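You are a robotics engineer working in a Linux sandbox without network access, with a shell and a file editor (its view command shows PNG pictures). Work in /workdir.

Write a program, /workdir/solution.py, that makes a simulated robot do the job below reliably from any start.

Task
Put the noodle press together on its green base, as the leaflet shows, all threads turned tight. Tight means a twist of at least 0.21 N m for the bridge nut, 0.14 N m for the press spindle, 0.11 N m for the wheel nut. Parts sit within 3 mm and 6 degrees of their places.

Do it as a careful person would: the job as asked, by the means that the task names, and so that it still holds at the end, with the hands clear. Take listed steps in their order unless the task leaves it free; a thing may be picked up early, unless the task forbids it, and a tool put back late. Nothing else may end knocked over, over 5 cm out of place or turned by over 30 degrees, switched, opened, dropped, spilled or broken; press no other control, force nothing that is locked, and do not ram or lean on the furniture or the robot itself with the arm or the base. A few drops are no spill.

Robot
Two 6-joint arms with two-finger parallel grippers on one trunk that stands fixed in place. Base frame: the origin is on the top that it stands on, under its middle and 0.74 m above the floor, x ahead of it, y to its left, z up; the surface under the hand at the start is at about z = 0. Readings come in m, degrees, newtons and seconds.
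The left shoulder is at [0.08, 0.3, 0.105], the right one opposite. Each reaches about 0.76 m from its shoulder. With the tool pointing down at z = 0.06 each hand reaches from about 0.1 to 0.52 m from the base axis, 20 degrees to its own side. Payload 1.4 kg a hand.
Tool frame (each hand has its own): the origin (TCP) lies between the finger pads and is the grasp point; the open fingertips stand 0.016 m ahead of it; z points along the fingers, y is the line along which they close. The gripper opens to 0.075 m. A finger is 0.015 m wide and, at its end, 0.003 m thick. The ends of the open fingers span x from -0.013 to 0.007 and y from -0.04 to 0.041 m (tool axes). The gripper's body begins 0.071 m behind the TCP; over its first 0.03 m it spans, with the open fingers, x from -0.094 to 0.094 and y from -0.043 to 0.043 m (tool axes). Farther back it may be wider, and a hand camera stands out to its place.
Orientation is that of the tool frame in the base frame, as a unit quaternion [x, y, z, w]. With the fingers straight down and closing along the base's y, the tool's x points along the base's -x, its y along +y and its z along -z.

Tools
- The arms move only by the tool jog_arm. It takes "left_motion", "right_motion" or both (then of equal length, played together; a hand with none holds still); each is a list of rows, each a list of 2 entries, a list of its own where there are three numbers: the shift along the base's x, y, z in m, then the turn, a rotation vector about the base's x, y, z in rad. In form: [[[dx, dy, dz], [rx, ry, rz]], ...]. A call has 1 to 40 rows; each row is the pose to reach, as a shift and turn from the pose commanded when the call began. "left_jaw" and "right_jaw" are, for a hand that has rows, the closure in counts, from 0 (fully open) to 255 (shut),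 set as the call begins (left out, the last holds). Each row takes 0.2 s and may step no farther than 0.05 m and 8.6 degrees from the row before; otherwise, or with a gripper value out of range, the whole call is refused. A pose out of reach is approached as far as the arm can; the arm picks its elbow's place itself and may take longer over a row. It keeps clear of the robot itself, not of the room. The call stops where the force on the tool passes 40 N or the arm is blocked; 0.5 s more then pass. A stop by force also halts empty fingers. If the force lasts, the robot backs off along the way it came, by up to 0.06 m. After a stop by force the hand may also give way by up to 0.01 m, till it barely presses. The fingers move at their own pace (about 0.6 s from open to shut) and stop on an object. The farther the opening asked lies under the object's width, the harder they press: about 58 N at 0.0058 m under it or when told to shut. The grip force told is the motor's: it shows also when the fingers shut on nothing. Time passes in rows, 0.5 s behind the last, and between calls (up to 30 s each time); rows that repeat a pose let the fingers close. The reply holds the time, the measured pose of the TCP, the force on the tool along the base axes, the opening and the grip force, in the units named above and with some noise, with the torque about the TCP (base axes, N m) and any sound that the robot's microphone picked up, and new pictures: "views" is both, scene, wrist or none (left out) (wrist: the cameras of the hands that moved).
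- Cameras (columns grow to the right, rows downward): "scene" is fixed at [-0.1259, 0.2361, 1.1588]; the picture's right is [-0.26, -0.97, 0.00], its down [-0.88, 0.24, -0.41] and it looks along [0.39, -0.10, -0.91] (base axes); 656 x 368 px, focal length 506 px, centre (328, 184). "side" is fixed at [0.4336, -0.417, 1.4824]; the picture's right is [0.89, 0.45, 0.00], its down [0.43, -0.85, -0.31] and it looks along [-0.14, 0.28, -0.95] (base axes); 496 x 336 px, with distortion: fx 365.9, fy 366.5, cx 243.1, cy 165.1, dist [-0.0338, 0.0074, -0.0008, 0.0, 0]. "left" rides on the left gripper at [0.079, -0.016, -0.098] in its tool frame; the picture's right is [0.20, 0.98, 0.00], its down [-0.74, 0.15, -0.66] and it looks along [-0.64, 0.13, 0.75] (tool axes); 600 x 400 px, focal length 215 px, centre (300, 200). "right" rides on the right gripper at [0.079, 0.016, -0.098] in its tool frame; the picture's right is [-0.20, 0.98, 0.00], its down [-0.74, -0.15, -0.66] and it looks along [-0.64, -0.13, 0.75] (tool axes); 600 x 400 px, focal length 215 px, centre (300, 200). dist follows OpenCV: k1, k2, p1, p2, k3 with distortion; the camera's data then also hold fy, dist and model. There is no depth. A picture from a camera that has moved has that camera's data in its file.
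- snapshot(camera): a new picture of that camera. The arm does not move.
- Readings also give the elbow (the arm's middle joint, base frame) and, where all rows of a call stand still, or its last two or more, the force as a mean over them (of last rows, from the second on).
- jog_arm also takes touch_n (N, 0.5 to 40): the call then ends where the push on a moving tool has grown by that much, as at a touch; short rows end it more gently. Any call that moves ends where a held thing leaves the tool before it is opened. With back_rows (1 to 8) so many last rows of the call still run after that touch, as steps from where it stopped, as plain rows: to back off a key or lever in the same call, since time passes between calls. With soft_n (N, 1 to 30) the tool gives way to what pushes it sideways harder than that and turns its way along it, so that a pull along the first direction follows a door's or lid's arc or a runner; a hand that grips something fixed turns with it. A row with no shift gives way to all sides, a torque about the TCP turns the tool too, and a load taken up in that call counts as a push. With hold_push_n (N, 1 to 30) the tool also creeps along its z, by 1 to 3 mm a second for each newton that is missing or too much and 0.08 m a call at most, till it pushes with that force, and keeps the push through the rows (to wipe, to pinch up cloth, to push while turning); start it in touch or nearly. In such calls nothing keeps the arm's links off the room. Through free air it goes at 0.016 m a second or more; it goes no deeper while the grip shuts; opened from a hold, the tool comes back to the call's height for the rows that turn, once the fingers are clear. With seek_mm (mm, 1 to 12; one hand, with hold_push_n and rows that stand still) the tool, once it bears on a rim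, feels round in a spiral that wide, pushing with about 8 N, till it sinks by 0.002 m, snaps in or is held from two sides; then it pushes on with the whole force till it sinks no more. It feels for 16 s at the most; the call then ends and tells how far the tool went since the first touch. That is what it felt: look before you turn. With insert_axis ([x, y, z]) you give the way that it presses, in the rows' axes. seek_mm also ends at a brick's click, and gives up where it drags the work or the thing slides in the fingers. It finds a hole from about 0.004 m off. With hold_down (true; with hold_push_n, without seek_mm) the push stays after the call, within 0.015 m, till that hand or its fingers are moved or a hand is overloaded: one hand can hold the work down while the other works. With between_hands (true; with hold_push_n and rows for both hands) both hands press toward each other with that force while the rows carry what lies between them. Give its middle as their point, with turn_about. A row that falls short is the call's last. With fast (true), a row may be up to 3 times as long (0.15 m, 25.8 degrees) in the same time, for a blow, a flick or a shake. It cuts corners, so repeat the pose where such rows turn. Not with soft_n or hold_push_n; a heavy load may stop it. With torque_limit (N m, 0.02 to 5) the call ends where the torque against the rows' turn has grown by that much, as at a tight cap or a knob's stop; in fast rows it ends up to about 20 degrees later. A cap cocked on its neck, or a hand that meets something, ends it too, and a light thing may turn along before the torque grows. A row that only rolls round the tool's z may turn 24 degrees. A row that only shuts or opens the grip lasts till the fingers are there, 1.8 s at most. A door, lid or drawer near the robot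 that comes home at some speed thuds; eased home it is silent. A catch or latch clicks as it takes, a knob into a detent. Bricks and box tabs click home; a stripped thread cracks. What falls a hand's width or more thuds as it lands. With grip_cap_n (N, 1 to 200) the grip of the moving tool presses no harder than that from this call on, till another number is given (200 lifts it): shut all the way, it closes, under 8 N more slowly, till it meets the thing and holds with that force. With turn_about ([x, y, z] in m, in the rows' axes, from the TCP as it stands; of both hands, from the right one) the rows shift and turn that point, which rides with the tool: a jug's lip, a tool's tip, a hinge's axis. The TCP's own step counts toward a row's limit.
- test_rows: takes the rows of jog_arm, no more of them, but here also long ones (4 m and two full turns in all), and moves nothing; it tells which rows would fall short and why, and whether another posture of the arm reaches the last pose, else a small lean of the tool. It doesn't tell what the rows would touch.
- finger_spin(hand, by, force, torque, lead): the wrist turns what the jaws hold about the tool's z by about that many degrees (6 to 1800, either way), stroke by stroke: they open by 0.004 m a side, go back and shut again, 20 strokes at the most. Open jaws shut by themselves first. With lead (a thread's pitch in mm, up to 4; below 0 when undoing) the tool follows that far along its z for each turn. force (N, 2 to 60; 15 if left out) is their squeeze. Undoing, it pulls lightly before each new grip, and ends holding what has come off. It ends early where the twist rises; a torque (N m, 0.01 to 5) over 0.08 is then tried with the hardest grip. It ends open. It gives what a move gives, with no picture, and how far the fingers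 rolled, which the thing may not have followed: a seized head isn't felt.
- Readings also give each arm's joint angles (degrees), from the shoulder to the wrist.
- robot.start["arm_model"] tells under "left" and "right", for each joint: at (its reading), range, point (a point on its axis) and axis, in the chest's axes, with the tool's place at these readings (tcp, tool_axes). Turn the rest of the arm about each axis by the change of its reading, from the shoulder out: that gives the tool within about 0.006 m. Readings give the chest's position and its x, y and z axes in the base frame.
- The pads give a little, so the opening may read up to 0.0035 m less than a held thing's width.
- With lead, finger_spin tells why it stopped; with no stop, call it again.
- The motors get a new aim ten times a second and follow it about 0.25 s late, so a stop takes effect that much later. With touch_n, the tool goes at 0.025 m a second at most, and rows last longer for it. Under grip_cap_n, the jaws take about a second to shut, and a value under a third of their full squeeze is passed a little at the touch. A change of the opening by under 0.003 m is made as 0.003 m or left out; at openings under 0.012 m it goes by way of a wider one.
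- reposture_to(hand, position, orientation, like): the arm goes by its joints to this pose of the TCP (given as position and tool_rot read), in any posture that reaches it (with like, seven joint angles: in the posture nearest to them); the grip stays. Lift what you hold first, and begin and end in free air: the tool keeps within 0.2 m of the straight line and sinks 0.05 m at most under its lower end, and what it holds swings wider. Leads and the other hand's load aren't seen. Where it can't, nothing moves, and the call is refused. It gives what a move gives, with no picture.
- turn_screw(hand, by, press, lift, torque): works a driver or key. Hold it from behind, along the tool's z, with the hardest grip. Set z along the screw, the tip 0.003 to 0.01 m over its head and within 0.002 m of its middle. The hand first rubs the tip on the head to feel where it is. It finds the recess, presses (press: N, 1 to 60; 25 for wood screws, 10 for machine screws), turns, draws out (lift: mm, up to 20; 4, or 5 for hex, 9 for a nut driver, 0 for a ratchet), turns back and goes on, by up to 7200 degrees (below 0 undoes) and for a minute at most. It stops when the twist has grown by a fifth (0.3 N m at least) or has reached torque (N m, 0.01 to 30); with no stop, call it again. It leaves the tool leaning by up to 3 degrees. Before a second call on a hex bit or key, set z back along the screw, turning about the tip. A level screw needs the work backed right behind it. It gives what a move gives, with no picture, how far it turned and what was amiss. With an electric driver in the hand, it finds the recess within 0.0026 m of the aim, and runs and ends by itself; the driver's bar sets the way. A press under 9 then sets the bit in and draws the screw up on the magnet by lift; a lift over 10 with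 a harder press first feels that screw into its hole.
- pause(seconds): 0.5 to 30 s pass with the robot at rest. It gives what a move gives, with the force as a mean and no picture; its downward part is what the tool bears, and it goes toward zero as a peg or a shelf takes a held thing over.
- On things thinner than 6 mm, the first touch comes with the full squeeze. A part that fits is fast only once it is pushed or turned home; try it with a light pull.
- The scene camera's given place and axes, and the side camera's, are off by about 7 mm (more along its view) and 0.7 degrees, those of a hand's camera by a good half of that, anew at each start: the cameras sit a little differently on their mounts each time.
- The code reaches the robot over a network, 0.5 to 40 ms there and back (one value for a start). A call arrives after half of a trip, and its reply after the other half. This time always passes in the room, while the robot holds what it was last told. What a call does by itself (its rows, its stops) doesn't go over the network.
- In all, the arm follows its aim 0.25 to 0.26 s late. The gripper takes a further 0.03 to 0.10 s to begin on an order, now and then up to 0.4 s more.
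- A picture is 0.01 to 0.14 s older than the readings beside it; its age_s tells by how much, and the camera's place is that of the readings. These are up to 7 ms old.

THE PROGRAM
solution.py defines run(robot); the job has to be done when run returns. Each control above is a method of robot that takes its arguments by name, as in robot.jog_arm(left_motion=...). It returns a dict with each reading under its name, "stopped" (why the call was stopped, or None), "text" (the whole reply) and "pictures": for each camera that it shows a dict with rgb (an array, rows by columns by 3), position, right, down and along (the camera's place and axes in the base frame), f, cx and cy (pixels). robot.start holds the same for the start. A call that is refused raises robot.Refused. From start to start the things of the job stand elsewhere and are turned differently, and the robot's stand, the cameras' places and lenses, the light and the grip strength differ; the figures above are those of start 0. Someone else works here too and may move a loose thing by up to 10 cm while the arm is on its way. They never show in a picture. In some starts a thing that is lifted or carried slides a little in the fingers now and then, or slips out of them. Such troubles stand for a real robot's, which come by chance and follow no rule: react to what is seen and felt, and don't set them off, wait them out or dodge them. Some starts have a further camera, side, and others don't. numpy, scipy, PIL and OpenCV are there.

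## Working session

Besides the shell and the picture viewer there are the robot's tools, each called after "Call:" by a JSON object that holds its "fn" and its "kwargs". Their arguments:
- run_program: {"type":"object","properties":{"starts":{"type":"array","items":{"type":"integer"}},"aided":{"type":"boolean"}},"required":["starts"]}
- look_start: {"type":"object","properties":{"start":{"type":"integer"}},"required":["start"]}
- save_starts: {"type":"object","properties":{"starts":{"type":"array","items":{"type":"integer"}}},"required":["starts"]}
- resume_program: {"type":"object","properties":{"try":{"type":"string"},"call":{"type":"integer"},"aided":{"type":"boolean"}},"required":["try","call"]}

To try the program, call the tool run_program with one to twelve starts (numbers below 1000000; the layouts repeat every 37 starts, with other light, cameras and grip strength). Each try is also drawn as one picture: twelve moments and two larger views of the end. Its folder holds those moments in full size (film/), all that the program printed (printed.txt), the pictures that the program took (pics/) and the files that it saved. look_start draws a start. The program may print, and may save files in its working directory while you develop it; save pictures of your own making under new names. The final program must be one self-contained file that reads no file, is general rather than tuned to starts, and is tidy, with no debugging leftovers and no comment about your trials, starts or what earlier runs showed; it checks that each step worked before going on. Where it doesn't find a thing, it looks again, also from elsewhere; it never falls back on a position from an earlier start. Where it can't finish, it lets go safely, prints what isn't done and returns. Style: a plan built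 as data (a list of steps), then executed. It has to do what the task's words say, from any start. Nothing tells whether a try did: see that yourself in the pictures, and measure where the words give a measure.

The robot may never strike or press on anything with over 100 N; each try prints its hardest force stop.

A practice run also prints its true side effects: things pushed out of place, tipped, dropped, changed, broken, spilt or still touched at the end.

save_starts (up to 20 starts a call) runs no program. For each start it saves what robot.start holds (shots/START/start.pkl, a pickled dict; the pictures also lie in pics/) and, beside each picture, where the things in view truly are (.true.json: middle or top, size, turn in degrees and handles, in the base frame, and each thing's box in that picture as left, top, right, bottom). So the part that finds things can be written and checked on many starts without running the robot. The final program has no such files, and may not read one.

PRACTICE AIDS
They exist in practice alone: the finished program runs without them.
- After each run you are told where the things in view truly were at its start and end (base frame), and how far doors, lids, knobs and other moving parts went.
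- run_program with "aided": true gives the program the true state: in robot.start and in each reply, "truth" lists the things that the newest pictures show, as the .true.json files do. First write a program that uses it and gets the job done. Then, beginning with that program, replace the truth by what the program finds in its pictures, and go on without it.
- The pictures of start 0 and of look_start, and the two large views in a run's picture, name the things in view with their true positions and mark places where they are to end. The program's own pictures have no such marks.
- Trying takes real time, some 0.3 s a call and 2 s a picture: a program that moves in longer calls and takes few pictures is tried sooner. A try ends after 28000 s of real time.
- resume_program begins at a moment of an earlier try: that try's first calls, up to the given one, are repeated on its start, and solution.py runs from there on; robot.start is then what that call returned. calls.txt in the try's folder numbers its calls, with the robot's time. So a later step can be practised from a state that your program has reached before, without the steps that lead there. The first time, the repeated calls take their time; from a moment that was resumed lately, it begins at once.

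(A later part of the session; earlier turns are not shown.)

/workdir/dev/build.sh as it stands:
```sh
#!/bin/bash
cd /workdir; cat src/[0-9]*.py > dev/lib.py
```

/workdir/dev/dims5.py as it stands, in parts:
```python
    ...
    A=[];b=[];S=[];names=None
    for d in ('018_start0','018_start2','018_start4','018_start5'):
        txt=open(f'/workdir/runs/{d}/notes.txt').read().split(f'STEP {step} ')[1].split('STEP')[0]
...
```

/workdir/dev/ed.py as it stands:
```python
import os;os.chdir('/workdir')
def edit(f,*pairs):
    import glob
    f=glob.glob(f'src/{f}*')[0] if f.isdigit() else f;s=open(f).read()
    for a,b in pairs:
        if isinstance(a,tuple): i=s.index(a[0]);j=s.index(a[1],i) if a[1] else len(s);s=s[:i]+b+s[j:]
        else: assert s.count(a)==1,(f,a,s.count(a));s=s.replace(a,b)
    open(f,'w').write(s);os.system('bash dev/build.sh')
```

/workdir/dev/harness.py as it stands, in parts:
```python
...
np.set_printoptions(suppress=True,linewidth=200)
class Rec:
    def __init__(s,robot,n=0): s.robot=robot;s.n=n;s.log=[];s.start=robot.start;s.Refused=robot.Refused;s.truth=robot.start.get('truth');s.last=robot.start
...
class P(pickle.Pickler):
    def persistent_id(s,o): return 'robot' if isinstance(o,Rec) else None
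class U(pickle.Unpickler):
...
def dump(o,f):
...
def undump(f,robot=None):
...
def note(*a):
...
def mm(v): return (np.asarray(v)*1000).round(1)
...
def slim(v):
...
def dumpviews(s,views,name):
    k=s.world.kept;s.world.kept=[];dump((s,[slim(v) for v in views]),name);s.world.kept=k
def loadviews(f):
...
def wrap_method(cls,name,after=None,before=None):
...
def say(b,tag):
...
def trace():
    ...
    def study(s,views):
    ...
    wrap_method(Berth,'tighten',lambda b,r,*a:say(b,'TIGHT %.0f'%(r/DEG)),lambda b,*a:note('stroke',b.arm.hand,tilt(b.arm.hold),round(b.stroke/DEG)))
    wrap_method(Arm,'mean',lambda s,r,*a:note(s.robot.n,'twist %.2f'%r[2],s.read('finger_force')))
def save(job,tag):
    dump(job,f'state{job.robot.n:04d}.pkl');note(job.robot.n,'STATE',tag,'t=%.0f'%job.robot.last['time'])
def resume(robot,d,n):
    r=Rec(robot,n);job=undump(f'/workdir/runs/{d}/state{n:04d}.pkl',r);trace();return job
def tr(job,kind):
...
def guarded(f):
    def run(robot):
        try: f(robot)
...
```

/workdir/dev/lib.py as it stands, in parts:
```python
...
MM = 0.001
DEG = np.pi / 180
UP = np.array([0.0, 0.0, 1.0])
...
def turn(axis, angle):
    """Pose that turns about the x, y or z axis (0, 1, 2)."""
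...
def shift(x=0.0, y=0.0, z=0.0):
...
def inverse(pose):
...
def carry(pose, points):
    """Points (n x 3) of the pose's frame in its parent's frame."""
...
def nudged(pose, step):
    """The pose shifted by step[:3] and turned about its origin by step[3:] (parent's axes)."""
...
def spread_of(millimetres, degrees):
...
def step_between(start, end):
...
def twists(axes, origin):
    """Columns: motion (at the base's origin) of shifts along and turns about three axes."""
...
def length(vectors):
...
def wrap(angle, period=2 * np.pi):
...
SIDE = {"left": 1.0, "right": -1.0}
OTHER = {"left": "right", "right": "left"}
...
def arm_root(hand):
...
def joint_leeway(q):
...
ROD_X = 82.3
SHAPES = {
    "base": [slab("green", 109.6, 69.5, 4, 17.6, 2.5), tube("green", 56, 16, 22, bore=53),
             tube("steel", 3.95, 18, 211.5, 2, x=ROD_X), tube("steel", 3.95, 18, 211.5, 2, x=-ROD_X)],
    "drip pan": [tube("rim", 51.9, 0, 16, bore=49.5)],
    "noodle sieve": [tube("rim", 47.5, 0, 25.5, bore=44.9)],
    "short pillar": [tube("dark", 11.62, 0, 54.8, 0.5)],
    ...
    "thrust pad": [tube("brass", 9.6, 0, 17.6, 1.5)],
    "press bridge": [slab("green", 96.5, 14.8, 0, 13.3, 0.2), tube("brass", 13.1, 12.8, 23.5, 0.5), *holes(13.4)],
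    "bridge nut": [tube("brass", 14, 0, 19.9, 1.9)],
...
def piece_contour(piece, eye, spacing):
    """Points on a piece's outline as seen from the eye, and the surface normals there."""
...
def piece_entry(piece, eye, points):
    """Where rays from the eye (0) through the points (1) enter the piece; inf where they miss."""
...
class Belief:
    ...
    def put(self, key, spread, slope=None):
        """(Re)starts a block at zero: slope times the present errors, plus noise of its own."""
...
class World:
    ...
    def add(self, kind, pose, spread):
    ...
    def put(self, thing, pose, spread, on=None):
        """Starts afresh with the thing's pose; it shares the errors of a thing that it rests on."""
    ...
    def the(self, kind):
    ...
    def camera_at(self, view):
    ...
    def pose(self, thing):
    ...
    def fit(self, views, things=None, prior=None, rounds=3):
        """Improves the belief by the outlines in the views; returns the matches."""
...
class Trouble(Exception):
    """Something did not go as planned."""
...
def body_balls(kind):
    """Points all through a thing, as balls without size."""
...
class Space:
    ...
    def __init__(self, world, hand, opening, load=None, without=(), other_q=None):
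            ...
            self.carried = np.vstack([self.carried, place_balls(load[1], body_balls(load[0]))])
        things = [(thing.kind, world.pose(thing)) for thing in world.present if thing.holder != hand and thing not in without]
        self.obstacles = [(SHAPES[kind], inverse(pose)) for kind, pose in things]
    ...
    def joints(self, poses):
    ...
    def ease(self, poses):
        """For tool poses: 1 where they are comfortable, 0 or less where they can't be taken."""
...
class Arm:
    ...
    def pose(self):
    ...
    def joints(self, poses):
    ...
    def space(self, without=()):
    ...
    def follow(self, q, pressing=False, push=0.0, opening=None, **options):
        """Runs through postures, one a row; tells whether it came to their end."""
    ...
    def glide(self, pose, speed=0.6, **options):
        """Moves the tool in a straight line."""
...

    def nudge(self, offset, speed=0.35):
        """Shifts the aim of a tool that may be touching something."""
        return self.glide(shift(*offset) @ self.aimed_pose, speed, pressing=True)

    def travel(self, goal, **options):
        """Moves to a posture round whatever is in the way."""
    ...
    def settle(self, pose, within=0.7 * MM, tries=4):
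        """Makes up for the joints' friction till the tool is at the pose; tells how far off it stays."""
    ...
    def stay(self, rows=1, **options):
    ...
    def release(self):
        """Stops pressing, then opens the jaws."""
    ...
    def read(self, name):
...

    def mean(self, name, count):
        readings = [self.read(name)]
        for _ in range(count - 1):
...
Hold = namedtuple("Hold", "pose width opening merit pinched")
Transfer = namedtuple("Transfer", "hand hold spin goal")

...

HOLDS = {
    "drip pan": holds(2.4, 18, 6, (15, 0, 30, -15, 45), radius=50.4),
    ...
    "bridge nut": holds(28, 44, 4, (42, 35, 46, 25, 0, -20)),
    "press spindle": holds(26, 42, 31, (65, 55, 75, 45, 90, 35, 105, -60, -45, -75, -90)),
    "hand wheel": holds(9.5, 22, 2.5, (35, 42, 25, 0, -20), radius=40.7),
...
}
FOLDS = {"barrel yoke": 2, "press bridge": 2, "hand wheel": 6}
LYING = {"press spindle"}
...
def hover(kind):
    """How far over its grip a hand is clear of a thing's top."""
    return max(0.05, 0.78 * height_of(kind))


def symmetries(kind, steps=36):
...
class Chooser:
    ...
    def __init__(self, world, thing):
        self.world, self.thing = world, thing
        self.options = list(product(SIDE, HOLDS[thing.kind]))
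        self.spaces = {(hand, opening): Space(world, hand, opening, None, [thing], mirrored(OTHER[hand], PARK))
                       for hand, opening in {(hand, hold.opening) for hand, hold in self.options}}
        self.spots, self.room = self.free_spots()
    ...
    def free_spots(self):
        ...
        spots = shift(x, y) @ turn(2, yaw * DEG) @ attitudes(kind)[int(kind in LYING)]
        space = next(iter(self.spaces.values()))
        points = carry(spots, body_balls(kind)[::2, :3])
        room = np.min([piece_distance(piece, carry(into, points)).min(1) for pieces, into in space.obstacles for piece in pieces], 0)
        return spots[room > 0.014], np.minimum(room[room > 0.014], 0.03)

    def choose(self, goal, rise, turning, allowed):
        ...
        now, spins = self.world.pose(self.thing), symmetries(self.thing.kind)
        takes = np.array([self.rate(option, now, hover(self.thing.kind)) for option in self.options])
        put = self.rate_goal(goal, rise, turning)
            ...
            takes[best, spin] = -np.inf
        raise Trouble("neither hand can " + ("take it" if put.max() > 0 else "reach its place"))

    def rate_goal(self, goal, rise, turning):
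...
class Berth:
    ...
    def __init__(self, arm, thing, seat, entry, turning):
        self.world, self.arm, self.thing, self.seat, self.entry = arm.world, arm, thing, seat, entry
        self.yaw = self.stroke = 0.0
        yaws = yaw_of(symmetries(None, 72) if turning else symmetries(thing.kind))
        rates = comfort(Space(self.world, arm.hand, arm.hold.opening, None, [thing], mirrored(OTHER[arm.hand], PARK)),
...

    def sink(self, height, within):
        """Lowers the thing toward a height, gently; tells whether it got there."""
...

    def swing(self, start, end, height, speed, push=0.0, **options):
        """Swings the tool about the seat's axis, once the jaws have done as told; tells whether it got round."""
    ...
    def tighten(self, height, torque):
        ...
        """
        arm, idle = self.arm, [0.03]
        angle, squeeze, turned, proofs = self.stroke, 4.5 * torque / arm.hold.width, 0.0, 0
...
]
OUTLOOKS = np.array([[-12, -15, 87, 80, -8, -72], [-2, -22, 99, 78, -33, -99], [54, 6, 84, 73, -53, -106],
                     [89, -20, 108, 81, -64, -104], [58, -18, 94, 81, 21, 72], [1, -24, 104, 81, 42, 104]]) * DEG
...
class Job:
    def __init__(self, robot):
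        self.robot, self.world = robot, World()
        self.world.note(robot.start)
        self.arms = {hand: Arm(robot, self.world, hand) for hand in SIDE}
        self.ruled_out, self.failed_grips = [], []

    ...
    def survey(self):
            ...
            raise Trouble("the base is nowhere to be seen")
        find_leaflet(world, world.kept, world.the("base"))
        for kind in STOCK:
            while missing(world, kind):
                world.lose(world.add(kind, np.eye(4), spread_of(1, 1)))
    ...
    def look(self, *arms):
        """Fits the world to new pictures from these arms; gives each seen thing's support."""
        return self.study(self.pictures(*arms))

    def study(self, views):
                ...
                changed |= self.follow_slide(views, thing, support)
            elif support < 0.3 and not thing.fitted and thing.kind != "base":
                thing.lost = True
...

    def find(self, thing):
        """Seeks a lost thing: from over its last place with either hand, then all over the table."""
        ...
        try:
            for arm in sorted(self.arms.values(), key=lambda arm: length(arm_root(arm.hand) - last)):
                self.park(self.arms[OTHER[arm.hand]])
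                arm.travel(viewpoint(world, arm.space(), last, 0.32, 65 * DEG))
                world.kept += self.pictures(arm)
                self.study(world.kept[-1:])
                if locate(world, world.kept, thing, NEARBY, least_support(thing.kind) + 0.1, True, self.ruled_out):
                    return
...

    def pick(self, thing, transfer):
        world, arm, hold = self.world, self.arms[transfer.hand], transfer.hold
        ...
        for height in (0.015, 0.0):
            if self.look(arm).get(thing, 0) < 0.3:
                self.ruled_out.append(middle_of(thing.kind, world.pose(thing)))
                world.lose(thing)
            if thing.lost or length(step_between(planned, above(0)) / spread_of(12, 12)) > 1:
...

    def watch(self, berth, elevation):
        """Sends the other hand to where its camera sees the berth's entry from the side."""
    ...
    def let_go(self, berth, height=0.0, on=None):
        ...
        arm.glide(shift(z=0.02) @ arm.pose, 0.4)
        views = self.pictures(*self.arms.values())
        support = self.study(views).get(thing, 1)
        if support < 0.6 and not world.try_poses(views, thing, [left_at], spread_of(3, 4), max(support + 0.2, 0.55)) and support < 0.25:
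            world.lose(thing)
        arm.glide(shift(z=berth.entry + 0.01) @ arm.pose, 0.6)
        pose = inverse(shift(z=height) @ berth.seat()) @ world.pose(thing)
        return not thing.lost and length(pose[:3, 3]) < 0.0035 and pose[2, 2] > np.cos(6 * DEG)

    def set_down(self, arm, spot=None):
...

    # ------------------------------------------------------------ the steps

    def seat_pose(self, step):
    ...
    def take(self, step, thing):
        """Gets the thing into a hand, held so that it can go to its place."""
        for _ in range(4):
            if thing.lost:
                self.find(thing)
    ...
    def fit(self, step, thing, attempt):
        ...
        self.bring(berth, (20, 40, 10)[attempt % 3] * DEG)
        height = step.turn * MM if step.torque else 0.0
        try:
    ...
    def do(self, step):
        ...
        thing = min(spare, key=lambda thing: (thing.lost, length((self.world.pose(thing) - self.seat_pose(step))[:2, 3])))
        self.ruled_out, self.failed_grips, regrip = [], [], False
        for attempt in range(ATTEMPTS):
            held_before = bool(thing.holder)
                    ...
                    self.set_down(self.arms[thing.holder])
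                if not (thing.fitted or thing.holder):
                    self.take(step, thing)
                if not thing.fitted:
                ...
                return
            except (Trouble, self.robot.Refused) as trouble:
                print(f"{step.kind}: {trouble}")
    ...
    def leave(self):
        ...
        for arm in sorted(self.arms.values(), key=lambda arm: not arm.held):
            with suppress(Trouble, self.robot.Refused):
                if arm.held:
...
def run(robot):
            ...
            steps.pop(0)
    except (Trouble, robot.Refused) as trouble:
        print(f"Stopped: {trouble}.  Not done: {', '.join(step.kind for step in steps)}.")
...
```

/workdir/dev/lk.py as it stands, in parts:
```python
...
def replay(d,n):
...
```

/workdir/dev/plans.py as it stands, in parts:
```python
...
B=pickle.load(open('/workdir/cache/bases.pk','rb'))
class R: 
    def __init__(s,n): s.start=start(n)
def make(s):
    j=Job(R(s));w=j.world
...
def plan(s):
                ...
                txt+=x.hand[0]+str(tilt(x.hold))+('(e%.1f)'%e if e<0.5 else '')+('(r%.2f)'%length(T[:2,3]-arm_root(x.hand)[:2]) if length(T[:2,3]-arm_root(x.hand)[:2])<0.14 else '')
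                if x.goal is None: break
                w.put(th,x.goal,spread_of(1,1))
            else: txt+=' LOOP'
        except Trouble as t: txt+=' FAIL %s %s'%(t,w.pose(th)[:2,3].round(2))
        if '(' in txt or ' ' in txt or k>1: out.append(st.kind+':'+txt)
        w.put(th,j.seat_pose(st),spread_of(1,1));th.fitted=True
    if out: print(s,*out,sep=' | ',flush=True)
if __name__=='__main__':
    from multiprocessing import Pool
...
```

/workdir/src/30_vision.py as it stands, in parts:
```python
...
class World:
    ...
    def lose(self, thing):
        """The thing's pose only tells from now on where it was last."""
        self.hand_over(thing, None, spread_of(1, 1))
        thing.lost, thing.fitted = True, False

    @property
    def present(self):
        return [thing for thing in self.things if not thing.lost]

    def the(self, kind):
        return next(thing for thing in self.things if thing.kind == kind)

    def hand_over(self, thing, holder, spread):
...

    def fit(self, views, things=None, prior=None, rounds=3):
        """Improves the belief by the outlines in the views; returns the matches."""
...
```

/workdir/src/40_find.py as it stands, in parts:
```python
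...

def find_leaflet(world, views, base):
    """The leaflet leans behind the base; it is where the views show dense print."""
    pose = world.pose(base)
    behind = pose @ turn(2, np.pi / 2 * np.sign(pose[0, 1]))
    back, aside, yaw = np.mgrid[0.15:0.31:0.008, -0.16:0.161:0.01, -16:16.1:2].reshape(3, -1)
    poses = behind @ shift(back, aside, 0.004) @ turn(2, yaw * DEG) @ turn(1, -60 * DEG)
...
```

```bash
cd /workdir/dev; export OMP_NUM_THREADS=1; grep -n "hole" lib.py | cut -c1-150; head -12 tv.py | cut -c1-150; python - <<'E'
from lk import *
print(SHAPES['press bridge'][2:], lib.__file__)
w,v,ms=replay('018_start5','385');t=w.the('press bridge')
eye=carry(inverse(w.pose(t)),w.camera_at(v)[0][None,:3,3])[0];p,f=piece_contour(SHAPES['press bridge'][2],eye,0.002);print(p[:2],f[:2])
for pc in SHAPES['press bridge']: print(piece_entry(pc,eye,p+f*0.0007).round(3))
E
```

```text
191:def holes(height):
192:    """The mouths of the two holes for the rods."""
193:    return [tube("hole", 5, height, height + 0.1, 0, x=x) for x in (ROD_X, -ROD_X)]
205:                    tube("green", 32.6, 8, 15.8, 1.4, bore=28), *holes(9.5)],
210:    "press bridge": [slab("green", 96.5, 14.8, 0, 13.3, 0.2), tube("brass", 13.1, 12.8, 23.5, 0.5), *holes(13.4)],
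296:        if piece.colour in ("rim", "hole"):
415:UNPAINTED = {"steel", "rim", "hole"}
486:            if colour in ("gripper", "hole"):
564:# An arm's errors: joint offsets, skew of the tool, skew of the whole arm, sag per metre of lever.
602:    whole, tool = arm_skews(hand, error)
603:    links = [whole @ link for link in link_poses(hand, q + joint_errors(hand, q, error))]
609:    whole, tool = arm_skews(hand, error)
610:    q = solve_joints(hand, inverse(whole) @ pose @ inverse(tool))
797:        """Finds the outline in the picture: first as a whole, then point by point."""
834:                # A whole outline may be seen a little shifted or swollen.
956:    """Convex outlines of the patches of some colours that the view shows whole."""
1423:            whole = not self.reply["stopped"] and "out of reach" not in self.reply["text"]
1424:            self.aim, q = q[count - 1] if whole and (pressing or count < len(q)) else self.q, q[count:]
1429:            if not whole:
1752:            whole = self.swing(0, -angle, height, 0.8, pressing=True, opening=0, grip_cap_n=min(squeeze, 200), **limit)
1756:            if whole and (twist > 0.06 or not limit):
1758:            proofs += whole and twist > 1.15 * torque
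1761:            if whole and twist < 0.06:
1835:        """Adds views of the whole table to the kept ones."""
from lib import *
import lib
from util import truth, grid
import pickle, time, sys
def load(run,s): return pickle.load(open(f'/workdir/runs/{run}_start{s}/log.pkl','rb'))
def tpose(t):
    c=np.array(t['centre'])
    if t['name']=='press spindle' and t['tilt']>45:
        return shift(*c)@turn(2,t['yaw']*DEG)@turn(1,np.pi/2)@shift(z=-0.0355)
    return shift(c[0],c[1],t['foot_top_z'][0])@turn(2,t['yaw']*DEG)
def draw(w,view,matches=(),sc=2,grip=True):
    im=cv2.resize(view.raw[...,::-1],None,fx=sc,fy=sc,interpolation=cv2.INTER_CUBIC)
[Piece(colour='hole', x=0.0823, half=None, radius=0.005, low=0.0134, high=0.0135, bevel=0.0, bore=0.0), Piece(colour='hole', x=-0.0823, half=None, radius=0.005, low=0.0134, high=0.0135, bevel=0.0, bore=0.0)] /workdir/dev/lib.py
[[0.005      0.         0.0135    ]
 [0.00456773 0.00203368 0.0135    ]] [[1.         0.         0.        ]
 [0.91354546 0.40673664 0.        ]]
[1.005 1.005 1.005 1.005 1.005 1.005 1.005 1.005 1.005 1.005 1.005 1.005 1.005 1.005 1.005]
[0.935 0.939 0.939 0.934 0.925 0.91  0.893 0.876 0.864 0.86  0.864 0.877 0.893 0.911 0.925]
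[inf inf inf inf inf inf inf inf inf inf inf inf inf inf inf]
[inf inf inf inf inf inf inf inf inf inf inf inf inf inf inf]
```

```bash
cd /workdir; export OMP_NUM_THREADS=1; python - <<'E'
import sys; sys.path.insert(0,'dev')
from ed import edit
edit('20',('return outward * (piece.radius + (piece','return centre + outward * (piece.radius + (piece'))
E
cd dev; python dims5.py; python zoom.py 420 3 =bridge 018.5:374 385 385+ 018.2:382 018.4:388 388+ 2>&1 | tail -1; grep -A10 "STEP 11" ../runs/018_start[24]/notes.txt | grep -o "[0-9]* look lr"
```

```text
press bridge 0.8 {'len': 0.3, 'wid': 0.05, 'top': 0.01, 'bot': -0.07, 'hr': -0.15, 'hx': -0.0, 'swell': 0.25} [0.03 0.03 0.03 0.05 0.02 0.   0.04]
barrel yoke 0.8 {'len': 0.28, 'wid': -0.15, 'top': -0.04, 'bot': -0.07, 'hr': -0.11, 'hx': -0.0, 'swell': 0.12} [0.03 0.04 0.03 0.04 0.02 0.   0.03]
FileNotFoundError: [Errno 2] No such file or directory: '/workdir/runs/018_start2/look0382.pkl'
384 look lr
386 look lr
392 look lr
396 look lr
389 look lr
391 look lr
397 look lr
401 look lr
```

```bash
cd /workdir; export OMP_NUM_THREADS=1; python - <<'E'
import sys; sys.path.insert(0,'dev')
from ed import edit
edit('20',('tube("hole", 5,','tube("hole", 4.85,'),('96.6, 15, 0, 9.4','96.95, 14.95, 0, 9.4'),('96.5, 14.8, 0, 13.3','96.95, 14.95, 0, 13.4'),('holes(13.4)','holes(13.45)'),('holes(9.5)','holes(9.45)'))
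E
cd dev; python dims5.py; python - <<'E'
from lk import *
def ends(w,kind):
    b=w.pose(w.the('base'));t=w.the(kind);P,s=w.thing_at(t);rel=inverse(b)@P;p=carry(rel,np.array([[ROD_X*MM,0,0],[-ROD_X*MM,0,0]]));p[:,0]-=np.sign(p[:,0])*ROD_X*MM
    return mm(p-[0,0,.2115]).ravel()
for d,n in items('018.5:383 385 395 018.2:384 386 392 018.4:389 391 397'.split()):
    w,_,_=replay(d,n);print(d,n,ends(w,'press bridge'))
E
python zoom.py 420 3 =bridge 018.5:374 385 385+
```

```text
press bridge 0.82 {'len': 0.04, 'wid': -0.08, 'top': -0.06, 'bot': -0.13, 'hr': -0.05, 'hx': -0.0, 'swell': 0.23} [0.03 0.03 0.03 0.05 0.01 0.   0.04]
barrel yoke 0.84 {'len': 0.12, 'wid': -0.13, 'top': -0.0, 'bot': -0.09, 'hr': -0.02, 'hx': -0.0, 'swell': 0.11} [0.02 0.04 0.03 0.04 0.01 0.   0.03]
018_start5 383 [ 7.7 -0.2 26.5  7.8 -1.9 20.3]
018_start5 385 [0.8 0.5 4.  0.8 1.5 2. ]
018_start5 395 [ -1.6  -0.3 -22.9   0.1   5.5  -0.1]
018_start2 384 [ 4.5 -0.9 24.   4.5 -4.  24.7]
018_start2 386 [-0.3  0.5  8.6 -0.3  1.6  8.5]
018_start2 392 [ -0.9  -0.6 -28.1  -0.9   0.  -28.2]
018_start4 389 [ 5.8 -2.1 18.9  5.8 -4.1 20.1]
018_start4 391 [-1.  -0.2  7.8 -1.   0.8  7.1]
018_start4 397 [ -1.1  -0.1 -28.1  -1.1   0.6 -28.3]
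```

View /workdir/v/a.png

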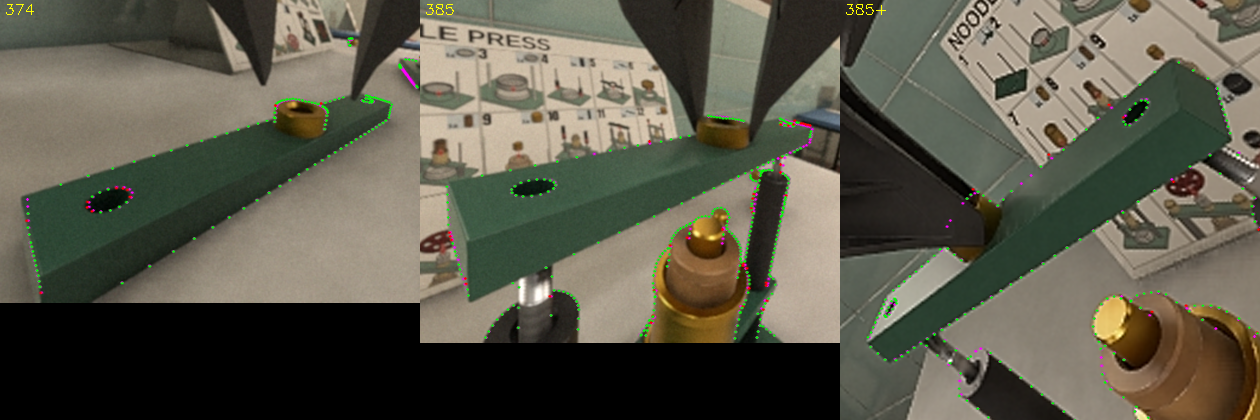

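```bash
cd /workdir; export OMP_NUM_THREADS=1; python - <<'E'
import sys; sys.path.insert(0,'dev')
from ed import edit
edit('30',('''        """The thing's pose only tells from now on where it was last."""
        self.hand_over(thing, None, spread_of(1, 1))
''','''        """From now on the thing's pose only tells over which spot of the table it was last."""
        self.hand_over(thing, None, spread_of(1, 1))
        thing.anchor[2, 3] = 0
'''))
edit('40',('''def find_leaflet(world, views, base):
    """The leaflet leans behind the base; it is where the views show dense print."""
    pose = world.pose(base)
    behind = pose @ turn(2, np.pi / 2 * np.sign(pose[0, 1]))
''','''def backward(pose):
    """The base's frame, turned so that its x points to the back of the table."""
    return pose @ turn(2, np.pi / 2 * np.sign(pose[0, 1]))


def find_leaflet(world, views, base):
    """The leaflet leans behind the base; it is where the views show dense print."""
    behind = backward(world.pose(base))
'''))
edit('50',('for thing in world.present if thing.holder != hand','for thing in world.things if thing.holder != hand'),
('''    def nudge(self, offset, speed=0.35):
        """Shifts the aim of a tool that may be touching something."""
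        return self.glide(shift(*offset) @ self.aimed_pose, speed, pressing=True)
''','''    def nudge(self, step):
        """Shifts and turns the aim of a tool that may be touching something."""
        return self.glide(nudged(self.aimed_pose, step), 0.35, pressing=True)

    def ease_off(self):
        """Takes back a downward push of unknown size."""
        start = self.pose[2, 3]
        for _ in range(8):
            if self.read("force")[2] < 2 or self.pose[2, 3] > start + 0.002:
                return
            self.glide(shift(z=0.006) @ self.pose)
'''))
edit('60',('''FOLDS = {''','''# Grips for things that are out of the reach of those above.  They only serve to drag a thing
# nearer: by one end, at a slant, or under the tips of the shut fingers.
TOWS = {
    **dict.fromkeys(("barrel yoke", "press bridge"), moved(holds(30, 48, 3, (40, 44, 30)), [shift(-0.07)])),
    "press spindle": moved(holds(26, 68, 31, (55, -125, 48, -132)),
                           shift(z=0.039) @ turn(0, np.array([25, -25, 45, -45]) * DEG) @ shift(z=-0.039)),
    "hand wheel": [Hold(turn(2, 30 * DEG) @ shift(-0.024, 0, 0.007) @ turn(1, np.pi - tilt * DEG) @ turn(2, roll * DEG)
                        @ shift(z=-0.0135), 0.0, 0.0, 0.0, None) for tilt in (45, 50, 54, 58) for roll in (90, -90)],
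}
FOLDS = {'''),
('''HOLDS = {''','''def moved(some_holds, motions):
    return [hold._replace(pose=motion @ hold.pose) for hold in some_holds for motion in motions]


HOLDS = {'''),
('Transfer = namedtuple("Transfer", "hand hold spin goal")','Transfer = namedtuple("Transfer", "hand hold spin goal towed", defaults=[False])'),
('105, -60, -45, -75, -90))','105, -60, -45, -75, -90, -105, -120, -132))'),
('''    return max(0.05, 0.78 * height_of(kind))
''','''    return max(0.05, 0.8 * height_of(kind))


def lift_for(world, thing):
    """How far a thing must go straight up to be free, also of a rod that it sits on."""
    pose = inverse(world.pose(world.the("base"))) @ world.pose(thing)
    rods = carry(inverse(pose), np.array([(x * MM, 0, pose[2, 3] + 0.005) for x in (ROD_X, -ROD_X)]))
    on_rod = piece_distance(SHAPES[thing.kind][0], rods).min() < 0.006
    return max(hover(thing.kind), on_rod * (0.225 - pose[2, 3]))
'''),
('''        return spots[room > 0.014], np.minimum(room[room > 0.014], 0.03)
''','''        on_table = (np.abs((inverse(self.world.pose(self.world.the("base"))) @ spots)[:, :2, 3]) < [0.55, 0.33]).all(1)
        return spots[on_table & (room > 0.014)], np.minimum(room[on_table & (room > 0.014)], 0.03)

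    def room_at(self, poses):
        """How far the thing would be from all others at each pose."""
        points, obstacles = carry(poses, body_balls(self.thing.kind)[::2, :3]), next(iter(self.spaces.values())).obstacles
        return np.min([piece_distance(piece, carry(into, points)).min(-1) for pieces, into in obstacles for piece in pieces], 0)
'''),
('''        space = next(iter(self.spaces.values()))
        points = carry(spots, body_balls(kind)[::2, :3])
        room = np.min([piece_distance(piece, carry(into, points)).min(1) for pieces, into in space.obstacles for piece in pieces], 0)
''','''        room = self.room_at(spots)
'''),
('''        self.options = list(product(SIDE, HOLDS[thing.kind]))
''','''        self.options, self.tows = (list(product(SIDE, table.get(thing.kind, []))) for table in (HOLDS, TOWS))
'''),('for hand, hold in self.options}}','for hand, hold in self.options + self.tows}}'),
('self.rate(option, now, hover(self.thing.kind)) for option in self.options','self.rate(option, now, lift_for(self.world, self.thing)) for option in self.options'),
('''        raise Trouble("neither hand can " + ("take it" if put.max() > 0 else "reach its place"))
''','''        if put.max() < 0:
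            raise Trouble("neither hand can reach its place")
        return self.tow(now, spins)

    def tow(self, now, spins):
        """A transfer that drags the thing toward an arm, as far as the way is clear."""
        rates = np.array([self.rate(option, now, hover(self.thing.kind)) for option in self.tows])
        if rates.max(initial=-1) < 0:
            raise Trouble("neither hand can take it")
        best, spin = np.unravel_index(rates.argmax(), rates.shape)
        hand, hold = self.tows[best]
        inward, aside = arm_root(hand) - now[:3, 3], np.arange(-60, 61, 15)[:, None] * DEG
        heading, way = np.arctan2(inward[1], inward[0]) + aside, np.arange(0, 0.125, 0.01)
        poses = shift(way * np.cos(heading), way * np.sin(heading)) @ now
        clear = ((self.room_at(poses) > min(self.room_at(now) - MM, 0.016))
                 & (self.spaces[hand, hold.opening].ease(poses @ spins[spin] @ hold.pose) > 0))
        gain = np.cumprod(clear, 1) * way * np.cos(aside)
        return Transfer(hand, hold, spins[spin], poses.reshape(-1, 4, 4)[gain.argmax()], True)
'''))
edit('65',('''        self.yaw = self.stroke = 0.0
''','''        self.holes = np.array([(piece.x, 0, 0) for piece in SHAPES[thing.kind] if piece.colour == "hole"] or [(0, 0, 0)])
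        self.yaw = self.stroke = 0.0
'''),
('''    @property
    def swung''','''    @property
    def heights(self):
        """How high over the seat the thing's holes are, or its middle."""
        return carry(inverse(self.seat()) @ self.arm.pose @ inverse(self.grip), self.holes) @ self.seat()[2, :3]

    @property
    def swung'''),
(('    def sink(','    def swing('),'''    def shove(self, up):
        """Moves the thing up or down and toward the seat's axis; one with two holes is also straightened."""
        askew = step_between(self.arm.pose, self.tool(0))[3:] * (len(self.holes) > 1)
        self.arm.nudge(np.r_[-0.7 * self.offset[:2], up, 0.6 * askew])

    def sink(self, height, within):
        """Lowers the thing toward a height, gently; tells whether it got there."""
        for _ in range(int(max(self.offset[2] - height, 0) / 0.04) + 4):
            way = self.offset[2] - height
            if way < within:
                return True
            self.shove(-min(way - 0.005, 0.04) if way > 0.016 else -way - 0.5 * MM)
            if self.arm.read("force")[2] > (5.5 if len(self.holes) == 1 else 2.5):
                break
        return self.offset[2] < height + within

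    def feel(self):
        """Feels for the way in: round in a spiral, or by swaying the thing about the lower of its holes."""
        arm, beat = self.arm, np.linspace(0, 2 * np.pi, 25)[1:]
        if len(self.holes) == 1:
            arm.stay(hold_push_n=6, seek_mm=5, insert_axis=[0, 0, -1], pressing=False)
            arm.ease_off()
        else:
            pivot = self.world.pose(self.thing) @ shift(*self.holes[self.heights.argmin()])
            sway = pivot @ shift(0.003 * np.sin(3 * beat)) @ turn(2, 2.5 * DEG * np.sin(beat)) @ inverse(pivot)
            arm.follow(arm.joints(sway @ arm.aimed_pose), pressing=True)

    def insert(self, height, look):
        """Lowers the thing through the entry to a height, feeling for the way in where it is held up."""
        for goal, within in ((max(self.entry - 0.008, height), 0.002), (height, 0.001)):
            for tries_left in range(len(self.holes), -1, -1):
                if not self.sink(goal, within) or (len(self.holes) > 1 and goal > height):
                    look()
                if self.heights.max() < goal + (0.0045 if goal > height else 0.0035):
                    break
                if not tries_left:
                    raise Trouble("it doesn't go in")
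                self.feel()

    def withdraw(self):
        """Lifts the thing off again; tells whether it came free."""
        for _ in range(24):
            if self.heights.min() > self.entry + 0.006:
                return True
            self.shove(0.014)
            if self.arm.read("force")[2] < -9:
                break
        return False

'''),
(('        arm, idle = self.arm','@@@@' and ''),'''        arm, idle, twists, turned = self.arm, [0.04], [], 0.0
        angle, squeeze = self.stroke, 30.0
        while len(twists) < 14 and turned < 20 * np.pi:
            limit = {"torque_limit": 0.05 + 0.5 * torque} if angle == self.stroke else {}
            whole = self.swing(0, -angle, height, 0.8, pressing=True, opening=0, grip_cap_n=min(squeeze, 200), **limit)
            if abs(arm.opening - arm.hold.width) > 0.004:
                raise Trouble("the fingers slipped off it")
            twist = (arm.read("torque")[2] - np.median(idle)) * whole
            if whole and twist < 0.06:
                idle.append(arm.read("torque")[2])
                angle = self.stroke
            else:
                twists.append(twist)
                angle, squeeze = 20 * DEG, squeeze * (1.25 if twist < torque + 0.12 and not limit else 1)
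            turned -= self.swung
            if sum(twist > torque + 0.05 for twist in twists) >= 2 and len(twists) >= 4:
                return turned
            height = max(height + self.swung / (2 * np.pi) * MM, 1.5 * MM)
            self.swing(self.swung, 0, height, 1.0, opening=arm.hold.width + 0.012)
            arm.settle(self.tool(height), 1.8 * MM, 2)
        if max(twists, default=0) < torque + 0.03:
            raise Trouble("it doesn't get tight")
        return turned
'''))
edit('70',('[54, 6, 84, 73, -53, -106]','[54, -2, 88, 77, -53, -106]'),
('self.ruled_out, self.failed_grips = [], []','self.views, self.wanted, self.ruled_out, self.failed_grips = [], None, [], []'),
('''        find_leaflet(world, world.kept, world.the("base"))
''','''        find_leaflet(world, world.kept, world.the("base"))
        world.add("wall", backward(world.pose(world.the("base"))), spread_of(1, 1))
'''),
('''        return self.study(self.pictures(*arms))
''','''        self.views = self.pictures(*arms)
        supports = self.study(self.views)
        built = [support for thing, support in supports.items() if thing.fitted or thing.kind == "base"]
        if built and np.median(built) < 0.25 and follow_base(self.world, self.views, self.overviews()) > 0.008:
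            raise Trouble("the base has shifted")
        return supports
'''),
('''            elif support < 0.3 and not thing.fitted and thing.kind != "base":''','''            elif support < 0.3 and not thing.fitted and thing.kind != "base" and (paints_of(thing.kind) or thing is self.wanted):'''),
(('    def find(self','        try:\n            for arm in sorted'),'''    def find_on_base(self, step, thing):
        """Looks from two sides whether a lost thing is in its place, or stuck on the way there."""
        world, seat = self.world, self.seat_pose(step)
        for arm in sorted(self.arms.values(), key=lambda arm: length((arm.pose - seat)[:3, 3])):
            arm.travel(viewpoint(world, arm.space(), middle_of(thing.kind, seat), 0.22, 40 * DEG))
        self.look(*self.arms.values())
        poses = list(seat @ shift(z=np.linspace(step.turn, step.entry - step.seat, 3) * MM))
        for piece in SHAPES[thing.kind]:
            if piece.colour == "hole":
                poses += list(poses[0] @ shift(piece.x) @ turn(2, np.array([8, -8, 16, -16]) * DEG) @ shift(-piece.x))
        if world.try_poses(self.views, thing, [seat, *poses], spread_of(4, 4), 0.6):
            thing.lost = False
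            thing.fitted = self.sits(thing, seat, step.turn * MM * bool(step.torque))

    def sits(self, thing, seat, leeway=0.0):
        """Whether the thing is seen on its seat, or up to so far above it."""
        pose = inverse(seat) @ self.world.pose(thing)
        off = pose[:3, 3] - np.clip(pose[2, 3], 0, leeway) * UP
        return not thing.lost and length(off) < 0.0035 and pose[2, 2] > np.cos(6 * DEG)

    def find(self, thing):
        """Seeks a lost thing: from over its last place with either hand, then all over the table."""
        world = self.world
        last = middle_of(thing.kind, world.pose(thing)) * [1, 1, 0]
'''),
('''                world.kept += self.pictures(arm)
                self.study(world.kept[-1:])
''','''                self.look(arm)
                world.kept += self.views
'''),
(('    def pick(self','    def watch('),'''    def approach(self, thing, transfer):
        """Puts the open fingers round the thing, checking on the way that it is there; tells whether they got there."""
        world, arm, hold = self.world, self.arms[transfer.hand], transfer.hold

        def above(height):
            return shift(z=height) @ world.pose(thing) @ transfer.spin @ hold.pose

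        planned, arm.hold = above(0), hold
        self.park(self.arms[OTHER[arm.hand]])
        arm.stay(opening=hold.opening)
        arm.travel(arm.joints(above(hover(thing.kind))))
        for height in (0.015, 0.0):
            if self.look(arm).get(thing, 0) < 0.3:
                self.ruled_out.append(middle_of(thing.kind, world.pose(thing)))
                world.lose(thing)
            if thing.lost or length(step_between(planned, above(0)) / spread_of(12, 12)) > 1:
                arm.glide(shift(z=hover(thing.kind)) @ planned)
                raise Trouble("it isn't where it was")
            arm.glide(above(height))
        return arm.settle(above(0), 1.2 * MM) < 0.004

    def pick(self, thing, transfer):
        world, arm, hold = self.world, self.arms[transfer.hand], transfer.hold
        reached = self.approach(thing, transfer)
        if reached:
            arm.stay(opening=0, grip_cap_n=200)
        taken_at, lift = arm.pose, shift(z=lift_for(world, thing))
        if reached and max(hold.width - 0.005, 0.3 * hold.width) < arm.opening < hold.width + 0.003:
            world.hand_over(thing, arm.hand, spread_of(0.1, 0.1))
            world.loosen(thing, spread_of([0.4, 3, 0.4], [2, 0.7, 2]), np.zeros(3))
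            world.pinch(thing, carry(transfer.spin, hold.pinched))
            arm.held = thing
            arm.glide(lift @ taken_at, 0.4)
            if (arm.pose - lift @ taken_at)[2, 3] > -0.025:
                self.look(arm)
                return
        self.failed_grips.append(taken_at)
        arm.release()
        arm.glide(lift @ taken_at)
        self.look(arm)
        raise Trouble("the fingers didn't get it")

    def tow(self, thing, transfer):
        """Drags the thing over the table, and looks where it has got to."""
        world, arm = self.world, self.arms[transfer.hand]
        way = shift(*(transfer.goal - world.pose(thing))[:2, 3])
        self.approach(thing, transfer)
        arm.stay(opening=0, grip_cap_n=30)
        arm.glide(way @ arm.pose, 0.25, push=0 if transfer.hold.width else 3, pressing=True)
        arm.release()
        arm.glide(shift(z=hover(thing.kind)) @ arm.pose)
        world.put(thing, transfer.goal, spread_of(1, 1))
        world.lose(thing)

'''),
('''        views = self.pictures(*self.arms.values())
        support = self.study(views).get(thing, 1)
        if support < 0.6 and not world.try_poses(views, thing, [left_at], spread_of(3, 4), max(support + 0.2, 0.55)) and support < 0.25:
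            world.lose(thing)
        arm.glide(shift(z=berth.entry + 0.01) @ arm.pose, 0.6)
        pose = inverse(shift(z=height) @ berth.seat()) @ world.pose(thing)
        return not thing.lost and length(pose[:3, 3]) < 0.0035 and pose[2, 2] > np.cos(6 * DEG)
''','''        views = self.pictures(*self.arms.values())
        support = self.study(views).get(thing, 1)
        if support < 0.6 and not world.try_poses(views, thing, [left_at], spread_of(3, 4), max(support + 0.2, 0.55)) and support < 0.25:
            world.lose(thing)
        arm.glide(shift(z=berth.entry - height + 0.008) @ arm.pose, 0.6)
        return self.sits(thing, shift(z=height) @ berth.seat())
'''),
(('        for _ in range(4):\n            if thing.lost:','    def fit('),'''        for _ in range(6):
            if thing.lost:
                self.find(thing)
            rise = (step.entry - step.seat) * MM + 0.025
            transfer = Chooser(self.world, thing).choose(self.seat_pose(step), rise, step.turn > 0, self.allowed)
            if transfer.towed:
                self.tow(thing, transfer)
                continue
            self.pick(thing, transfer)
            if transfer.goal is None:
                return
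            self.set_down(self.arms[thing.holder], transfer.goal)
        raise Trouble("no grip suits its place")

'''),
(('        height = step.turn * MM if step.torque','        thing.fitted = True\n'),'''        height, look = step.turn * MM if step.torque else 0.0, partial(self.look, *self.arms.values())
        try:
            berth.insert(step.turn * MM, look)
            if step.turn and not step.torque:
                berth.key()
            look()
            if berth.heights.max() > height + 0.0035 or length(berth.offset[:2]) > 0.005:
                raise Trouble("it doesn't go in")
            if step.torque:
                berth.start_thread()
        except Trouble:
            if berth.withdraw() or not arm.held:
                raise
'''),
('''        self.ruled_out, self.failed_grips, regrip = [], [], False
''','''        self.wanted, self.ruled_out, self.failed_grips, regrip = thing, [], [], False
'''),
('''                if not (thing.fitted or thing.holder):
''','''                if thing.lost and length((self.world.pose(thing) - self.seat_pose(step))[:2, 3]) < 0.08:
                    self.find_on_base(step, thing)
                if not (thing.fitted or thing.holder):
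'''),
('except (Trouble, self.robot.Refused) as trouble:','except self.mishaps as trouble:'),
('''        self.world.note(robot.start)
''','''        self.mishaps = Trouble, robot.Refused, np.linalg.LinAlgError, cv2.error
        self.world.note(robot.start)
'''),
(('            with suppress(Trouble, self.robot.Refused):','def run('),'''            for put_away in (self.set_down, self.set_down, self.lower):
                with suppress(*self.mishaps):
                    if arm.held:
                        put_away(arm)
            with suppress(*self.mishaps):
                self.park(arm)


'''),
('''    # ------------------------------------------------------------ the steps
''','''    def lower(self, arm):
        """Puts the held thing straight down on whatever is under it."""
        start = arm.pose
        for _ in range(40):
            arm.nudge(np.r_[-0.01 * UP, 0, 0, 0])
            if arm.read("force")[2] > 5.5:
                break
        arm.release()
        arm.glide(start)

    # ------------------------------------------------------------ the steps
'''),
('except (Trouble, robot.Refused) as trouble:','except job.mishaps as trouble:'))
open('src/40_find.py','a').write('''

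def follow_base(world, near_views, overviews):
    """Seeks the base anew, and moves with it all that is fitted; tells how far its ends have gone."""
    base, fitted = world.the("base"), [thing for thing in world.present if thing.fitted]
    was, views = world.pose(base), near_views + overviews
    for thing in fitted:
        thing.lost = True
    guesses = [was] + [s.pose for view in views for s in sightings(world, view, ["base"], 0.45)]
    guesses = [pose @ turn(2, np.pi * (pose[:, 0] @ was[:, 0] < 0)) for pose in guesses if length((pose - was)[:3, 3]) < NEARBY]
    support = world.supports(world.fit(views, [base])).get(base, 0)
    shifted = world.try_poses(views, base, guesses, resting_spread("base", was, 12, 4), max(support + 0.15, 0.4))
    for thing in fitted:
        thing.lost = False
        if shifted:
            world.put(thing, world.pose(base) @ inverse(was) @ world.pose(thing), spread_of(1, 0.5), base)
    return length(carry(world.pose(base), corners_of("base")) - carry(was, corners_of("base"))).max()
''')
edit('dev/harness.py',("    wrap_method(Arm,'mean',lambda s,r,*a:note(s.robot.n,'twist %.2f'%r[2],s.read('finger_force')))\n",
"""    wrap_method(Berth,'swing',lambda b,r,a,e,*x:a==0 and -e<b.stroke and note(b.arm.robot.n,'twist %.2f'%b.arm.read('torque')[2],b.arm.read('finger_force')))
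    wrap_method(Berth,'feel',lambda b,r:say(b,'FELT %s'%mm(b.heights)),lambda b:say(b,'FEEL %s'%mm(b.heights)))
    wrap_method(Berth,'withdraw',lambda b,r:say(b,'WITHDRAWN %s'%r))
    wrap_method(Job,'tow',None,lambda s,t,x:note(s.robot.n,'TOW',x.hand,s.world.pose(t)[:2,3].round(3),x.goal[:2,3].round(3)))
    wrap_method(Job,'find_on_base',lambda s,r,st,t:note(s.robot.n,'ON BASE',not t.lost,t.fitted,s.world.pose(t)[:3,3].round(3),tr(s,t.kind)))
    ob=lib.follow_base
    def fb(w,*a): r=ob(w,*a);note('BASE SOUGHT',mm(r),w.pose(w.the('base'))[:2,3].round(3));return r
    lib.follow_base=fb
"""),("r=Rec(robot,n);job=undump(f'/workdir/runs/{d}/state{n:04d}.pkl',r);trace();return job",
"r=Rec(robot,n);job=undump(f'/workdir/runs/{d}/state{n:04d}.pkl',r);job.mishaps=Trouble,robot.Refused,np.linalg.LinAlgError;trace();return job"),
("return 'robot' if isinstance(o,Rec) else None","return 'robot' if isinstance(o,Rec) or (isinstance(o,type) and o.__name__=='Refused') else None"),
("class Rec:","Job.wanted=None\nclass Rec:"),
("k=s.world.kept;s.world.kept=[];dump((s,[slim(v) for v in views]),name);s.world.kept=k","k=s.world.kept,getattr(s,'views',[]);s.world.kept=s.views=[];dump((s,[slim(v) for v in views]),name);s.world.kept,s.views=k"),
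("    dump(job,f'state{job.robot.n:04d}.pkl');","    k=job.views;job.views=[];dump(job,f'state{job.robot.n:04d}.pkl');job.views=k;"))
edit('dev/harness.py',("Job.wanted=None","Job.wanted=None;Job.views=[]"))
edit('50',(('\n    def mean(',''),''))
E
time timeout 500 python dev/plans.py 10 11 14 15 19 27 28 30 31 33 35 36
```

```text
multiprocessing.pool.RemoteTraceback: 
"""
Traceback (most recent call last):
  File "/workdir/dev/plans.py", line 14, in plan
    j=make(s);w=j.world;out=[]
  File "/workdir/dev/plans.py", line 8, in make
    j=Job(R(s));w=j.world
  File "/workdir/dev/lib.py", line 1908, in __init__
    self.mishaps = Trouble, robot.Refused, np.linalg.LinAlgError, cv2.error
                            ^^^^^^^^^^^^^
AttributeError: 'R' object has no attribute 'Refused'
"""

The above exception was the direct cause of the following exception:

Traceback (most recent call last):
  File "/workdir/dev/plans.py", line 32, in <module>
    with Pool(2) as p: p.map(plan,[int(a) for a in sys.argv[1:]] or range(37),1)
                       ~~~~~^^^^^^^^^^^^^^^^^^^^^^^^^^^^^^^^^^^^^^^^^^^^^^^^^^^^
AttributeError: 'R' object has no attribute 'Refused'

real	0m0.604s
user	0m0.477s
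sys	0m0.084s
```

```bash
cd /workdir; export OMP_NUM_THREADS=1; python - <<'E'
import sys; sys.path.insert(0,'dev')
from ed import edit
edit('dev/plans.py',("class R: \n","class R:\n    Refused=KeyError\n"),("                if x.goal is None: break\n","""                if x.goal is None: break
                if x.towed:
                    txt+='(tow %d)'%(length((x.goal-w.pose(th))[:3,3])*1000)
                    if th.kind in LYING:
                        a=wrap(np.arctan2(T[1,1],T[0,1])+np.pi/2-np.arctan2(x.goal[1,2],x.goal[0,2]),np.pi);p=shift(*carry(x.goal,UP[None]*.039)[0]);x=x._replace(goal=p@turn(2,a*.6)@inverse(p)@x.goal)
"""),("range(4)","range(6)"))
E
time timeout 500 python dev/plans.py 10 11 14 15 19 27 28 30 31 33 35 36
```

```text
11 | press spindle: FAIL neither hand can take it [ 0.56 -0.21]
15 | short pillar:r58(e0.4) | press spindle: FAIL neither hand can take it [ 0.57 -0.36]
19 | press spindle: FAIL neither hand can take it [ 0.56 -0.64]
27 | press bridge:l50(e0.1) | press spindle:l-114(e0.1)(tow 50)l-121(tow 10)r-114(e0.2)(tow 120)r105l65 | hand wheel: FAIL neither hand can take it [0.81 0.44]
28 | press spindle:l66(e0.4)(tow 119)l-60r65
31 | press bridge: FAIL neither hand can take it [0.73 0.25] | bridge nut:r-20(r0.09)l42
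33 | press spindle: FAIL neither hand can take it [ 0.54 -0.49] | wheel nut:r42(r0.12)
35 | press spindle:r55(e0.5)
36 | press spindle: FAIL neither hand can take it [ 0.5  -0.47]
real	0m42.070s
user	1m14.652s
sys	0m4.399s
```

```bash
cd /workdir; export OMP_NUM_THREADS=1; cat > dev/why.py <<'E'
from plans import *
def why(j,kind,regular=False):
    w=j.world;th=[t for t in w.things if t.kind==kind and not t.fitted][0];c=Chooser(w,th);now=w.pose(th);m=middle_of(kind,now)
    print(kind,m.round(3),'axis',now[:3,2].round(2),[(t.kind,round(length((middle_of(t.kind,w.pose(t))-m)[:2])*1000)) for t in w.things if t is not th and length((middle_of(t.kind,w.pose(t))-m)[:2])<0.13],'room',mm(c.room_at(now)))
    out=[]
    for hand,hold in (c.options if regular else c.tows):
        T=now@symmetries(kind)@hold.pose;T=T[(abs(T[:,2,1])<(0.15 if hold.width else 2))&(T[:,2,2]<0)];sp=c.spaces[hand,hold.opening]
        for t in T:
            q=sp.joints(shift(z=np.array([0,.05]))@t)
            if joint_leeway(q).min()>-20*DEG: out.append((min(joint_leeway(q).min()/DEG,sp.room(q).min()*1000),hand[0],round(np.degrees(np.arccos(-t[2,2]))),(joint_leeway(q)/DEG).round().tolist(),mm(sp.room(q)).round().tolist()))
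    print('  ',*[o[1:] for o in sorted(out)[::-1][:5]])
if __name__=='__main__':
  for a in sys.argv[1:]:
    s,k=a.split(':');j=make(int(s));w=j.world
    for st in PLAN:
        if k in st.kind: break
        th=[t for t in w.things if t.kind==st.kind and not t.fitted][0];w.put(th,j.seat_pose(st),spread_of(1,1));th.fitted=True
    print(s,end=' ');why(j,st.kind)
E
python dev/why.py 11:spin 15:spin 19:spin 33:spin 36:spin 27:spin "27:hand w" "31:press b"
```

```text
11 press spindle [ 0.594 -0.212  0.013] axis [ 1. -0.  0.] [] room 73.5
   ('r', 29, [2.0, 2.0], [3.0, 21.0]) ('r', 36, [3.0, 3.0], [-1.0, 18.0]) ('r', 35, [2.0, 2.0], [-3.0, 14.0]) ('r', 42, [2.0, 2.0], [-5.0, 11.0]) ('r', 43, [2.0, 2.0], [-8.0, 9.0])
15 press spindle [ 0.594 -0.334  0.013] axis [0.71 0.71 0.  ] [('wheel nut', 112)] room 63.5
   ('r', 35, [13.0, -6.0], [7.0, 40.0]) ('r', 42, [15.0, 3.0], [-7.0, 40.0]) ('r', 36, [-12.0, -12.0], [-2.0, 33.0]) ('r', 29, [-12.0, -12.0], [-1.0, 40.0]) ('r', 35, [-12.0, -15.0], [-2.0, 22.0])
19 press spindle [ 0.558 -0.609  0.013] axis [0. 1. 0.] [] room 123.8
   ('r', 43, [-12.0, -12.0], [-0.0, 40.0]) ('r', 42, [-12.0, -12.0], [2.0, 40.0]) ('r', 42, [-12.0, -12.0], [-2.0, 10.0]) ('r', 36, [-12.0, -12.0], [-7.0, 36.0]) ('r', 35, [-12.0, -12.0], [0.0, 40.0])
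33 press spindle [ 0.575 -0.496  0.013] axis [ 0.97 -0.26  0.  ] [] room 54.6
   ('r', 29, [-2.0, -2.0], [0.0, 40.0]) ('r', 35, [-3.0, -3.0], [-13.0, 37.0]) ('r', 36, [-2.0, -2.0], [-14.0, 35.0]) ('r', 29, [-16.0, -16.0], [-9.0, 8.0]) ('r', 36, [-16.0, -16.0], [-10.0, 5.0])
36 press spindle [ 0.536 -0.474  0.013] axis [ 1. -0.  0.] [('wooden block', 122), ('wheel nut', 113)] room 49.9
   ('r', 29, [16.0, 16.0], [0.0, 40.0]) ('r', 35, [-9.0, -9.0], [-13.0, 37.0]) ('r', 35, [17.0, 17.0], [-13.0, 37.0]) ('r', 36, [17.0, 17.0], [-14.0, 36.0]) ('r', 42, [-10.0, -10.0], [-19.0, 22.0])
27 press spindle [0.532 0.041 0.013] axis [0. 1. 0.] [('leaflet', 93)] room 46.8
   ('l', 42, [16.0, 3.0], [7.0, 15.0]) ('l', 43, [27.0, 23.0], [2.0, 23.0]) ('l', 35, [14.0, -4.0], [1.0, 9.0]) ('l', 49, [29.0, 24.0], [-11.0, 22.0]) ('l', 36, [-12.0, -12.0], [-5.0, 1.0])
27 hand wheel [0.808 0.445 0.006] axis [-0. -0.  1.] [] room 221.3
   ('l', 58, [5.0, -12.0], [7.0, 40.0]) ('l', 58, [-1.0, -12.0], [7.0, 40.0]) ('l', 58, [-12.0, -12.0], [3.0, 40.0]) ('l', 58, [-12.0, -12.0], [2.0, 40.0]) ('l', 54, [-12.0, -12.0], [6.0, 40.0])
31 press bridge [0.732 0.255 0.012] axis [0. 0. 1.] [] room 63.9
   ('l', 30, [-12.0, -12.0], [-12.0, 21.0]) ('l', 44, [-1.0, -12.0], [-21.0, 11.0]) ('r', 40, [-12.0, -12.0], [-22.0, 7.0]) ('l', 40, [-12.0, -12.0], [-24.0, 14.0]) ('r', 44, [-12.0, -12.0], [-26.0, 8.0])
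```

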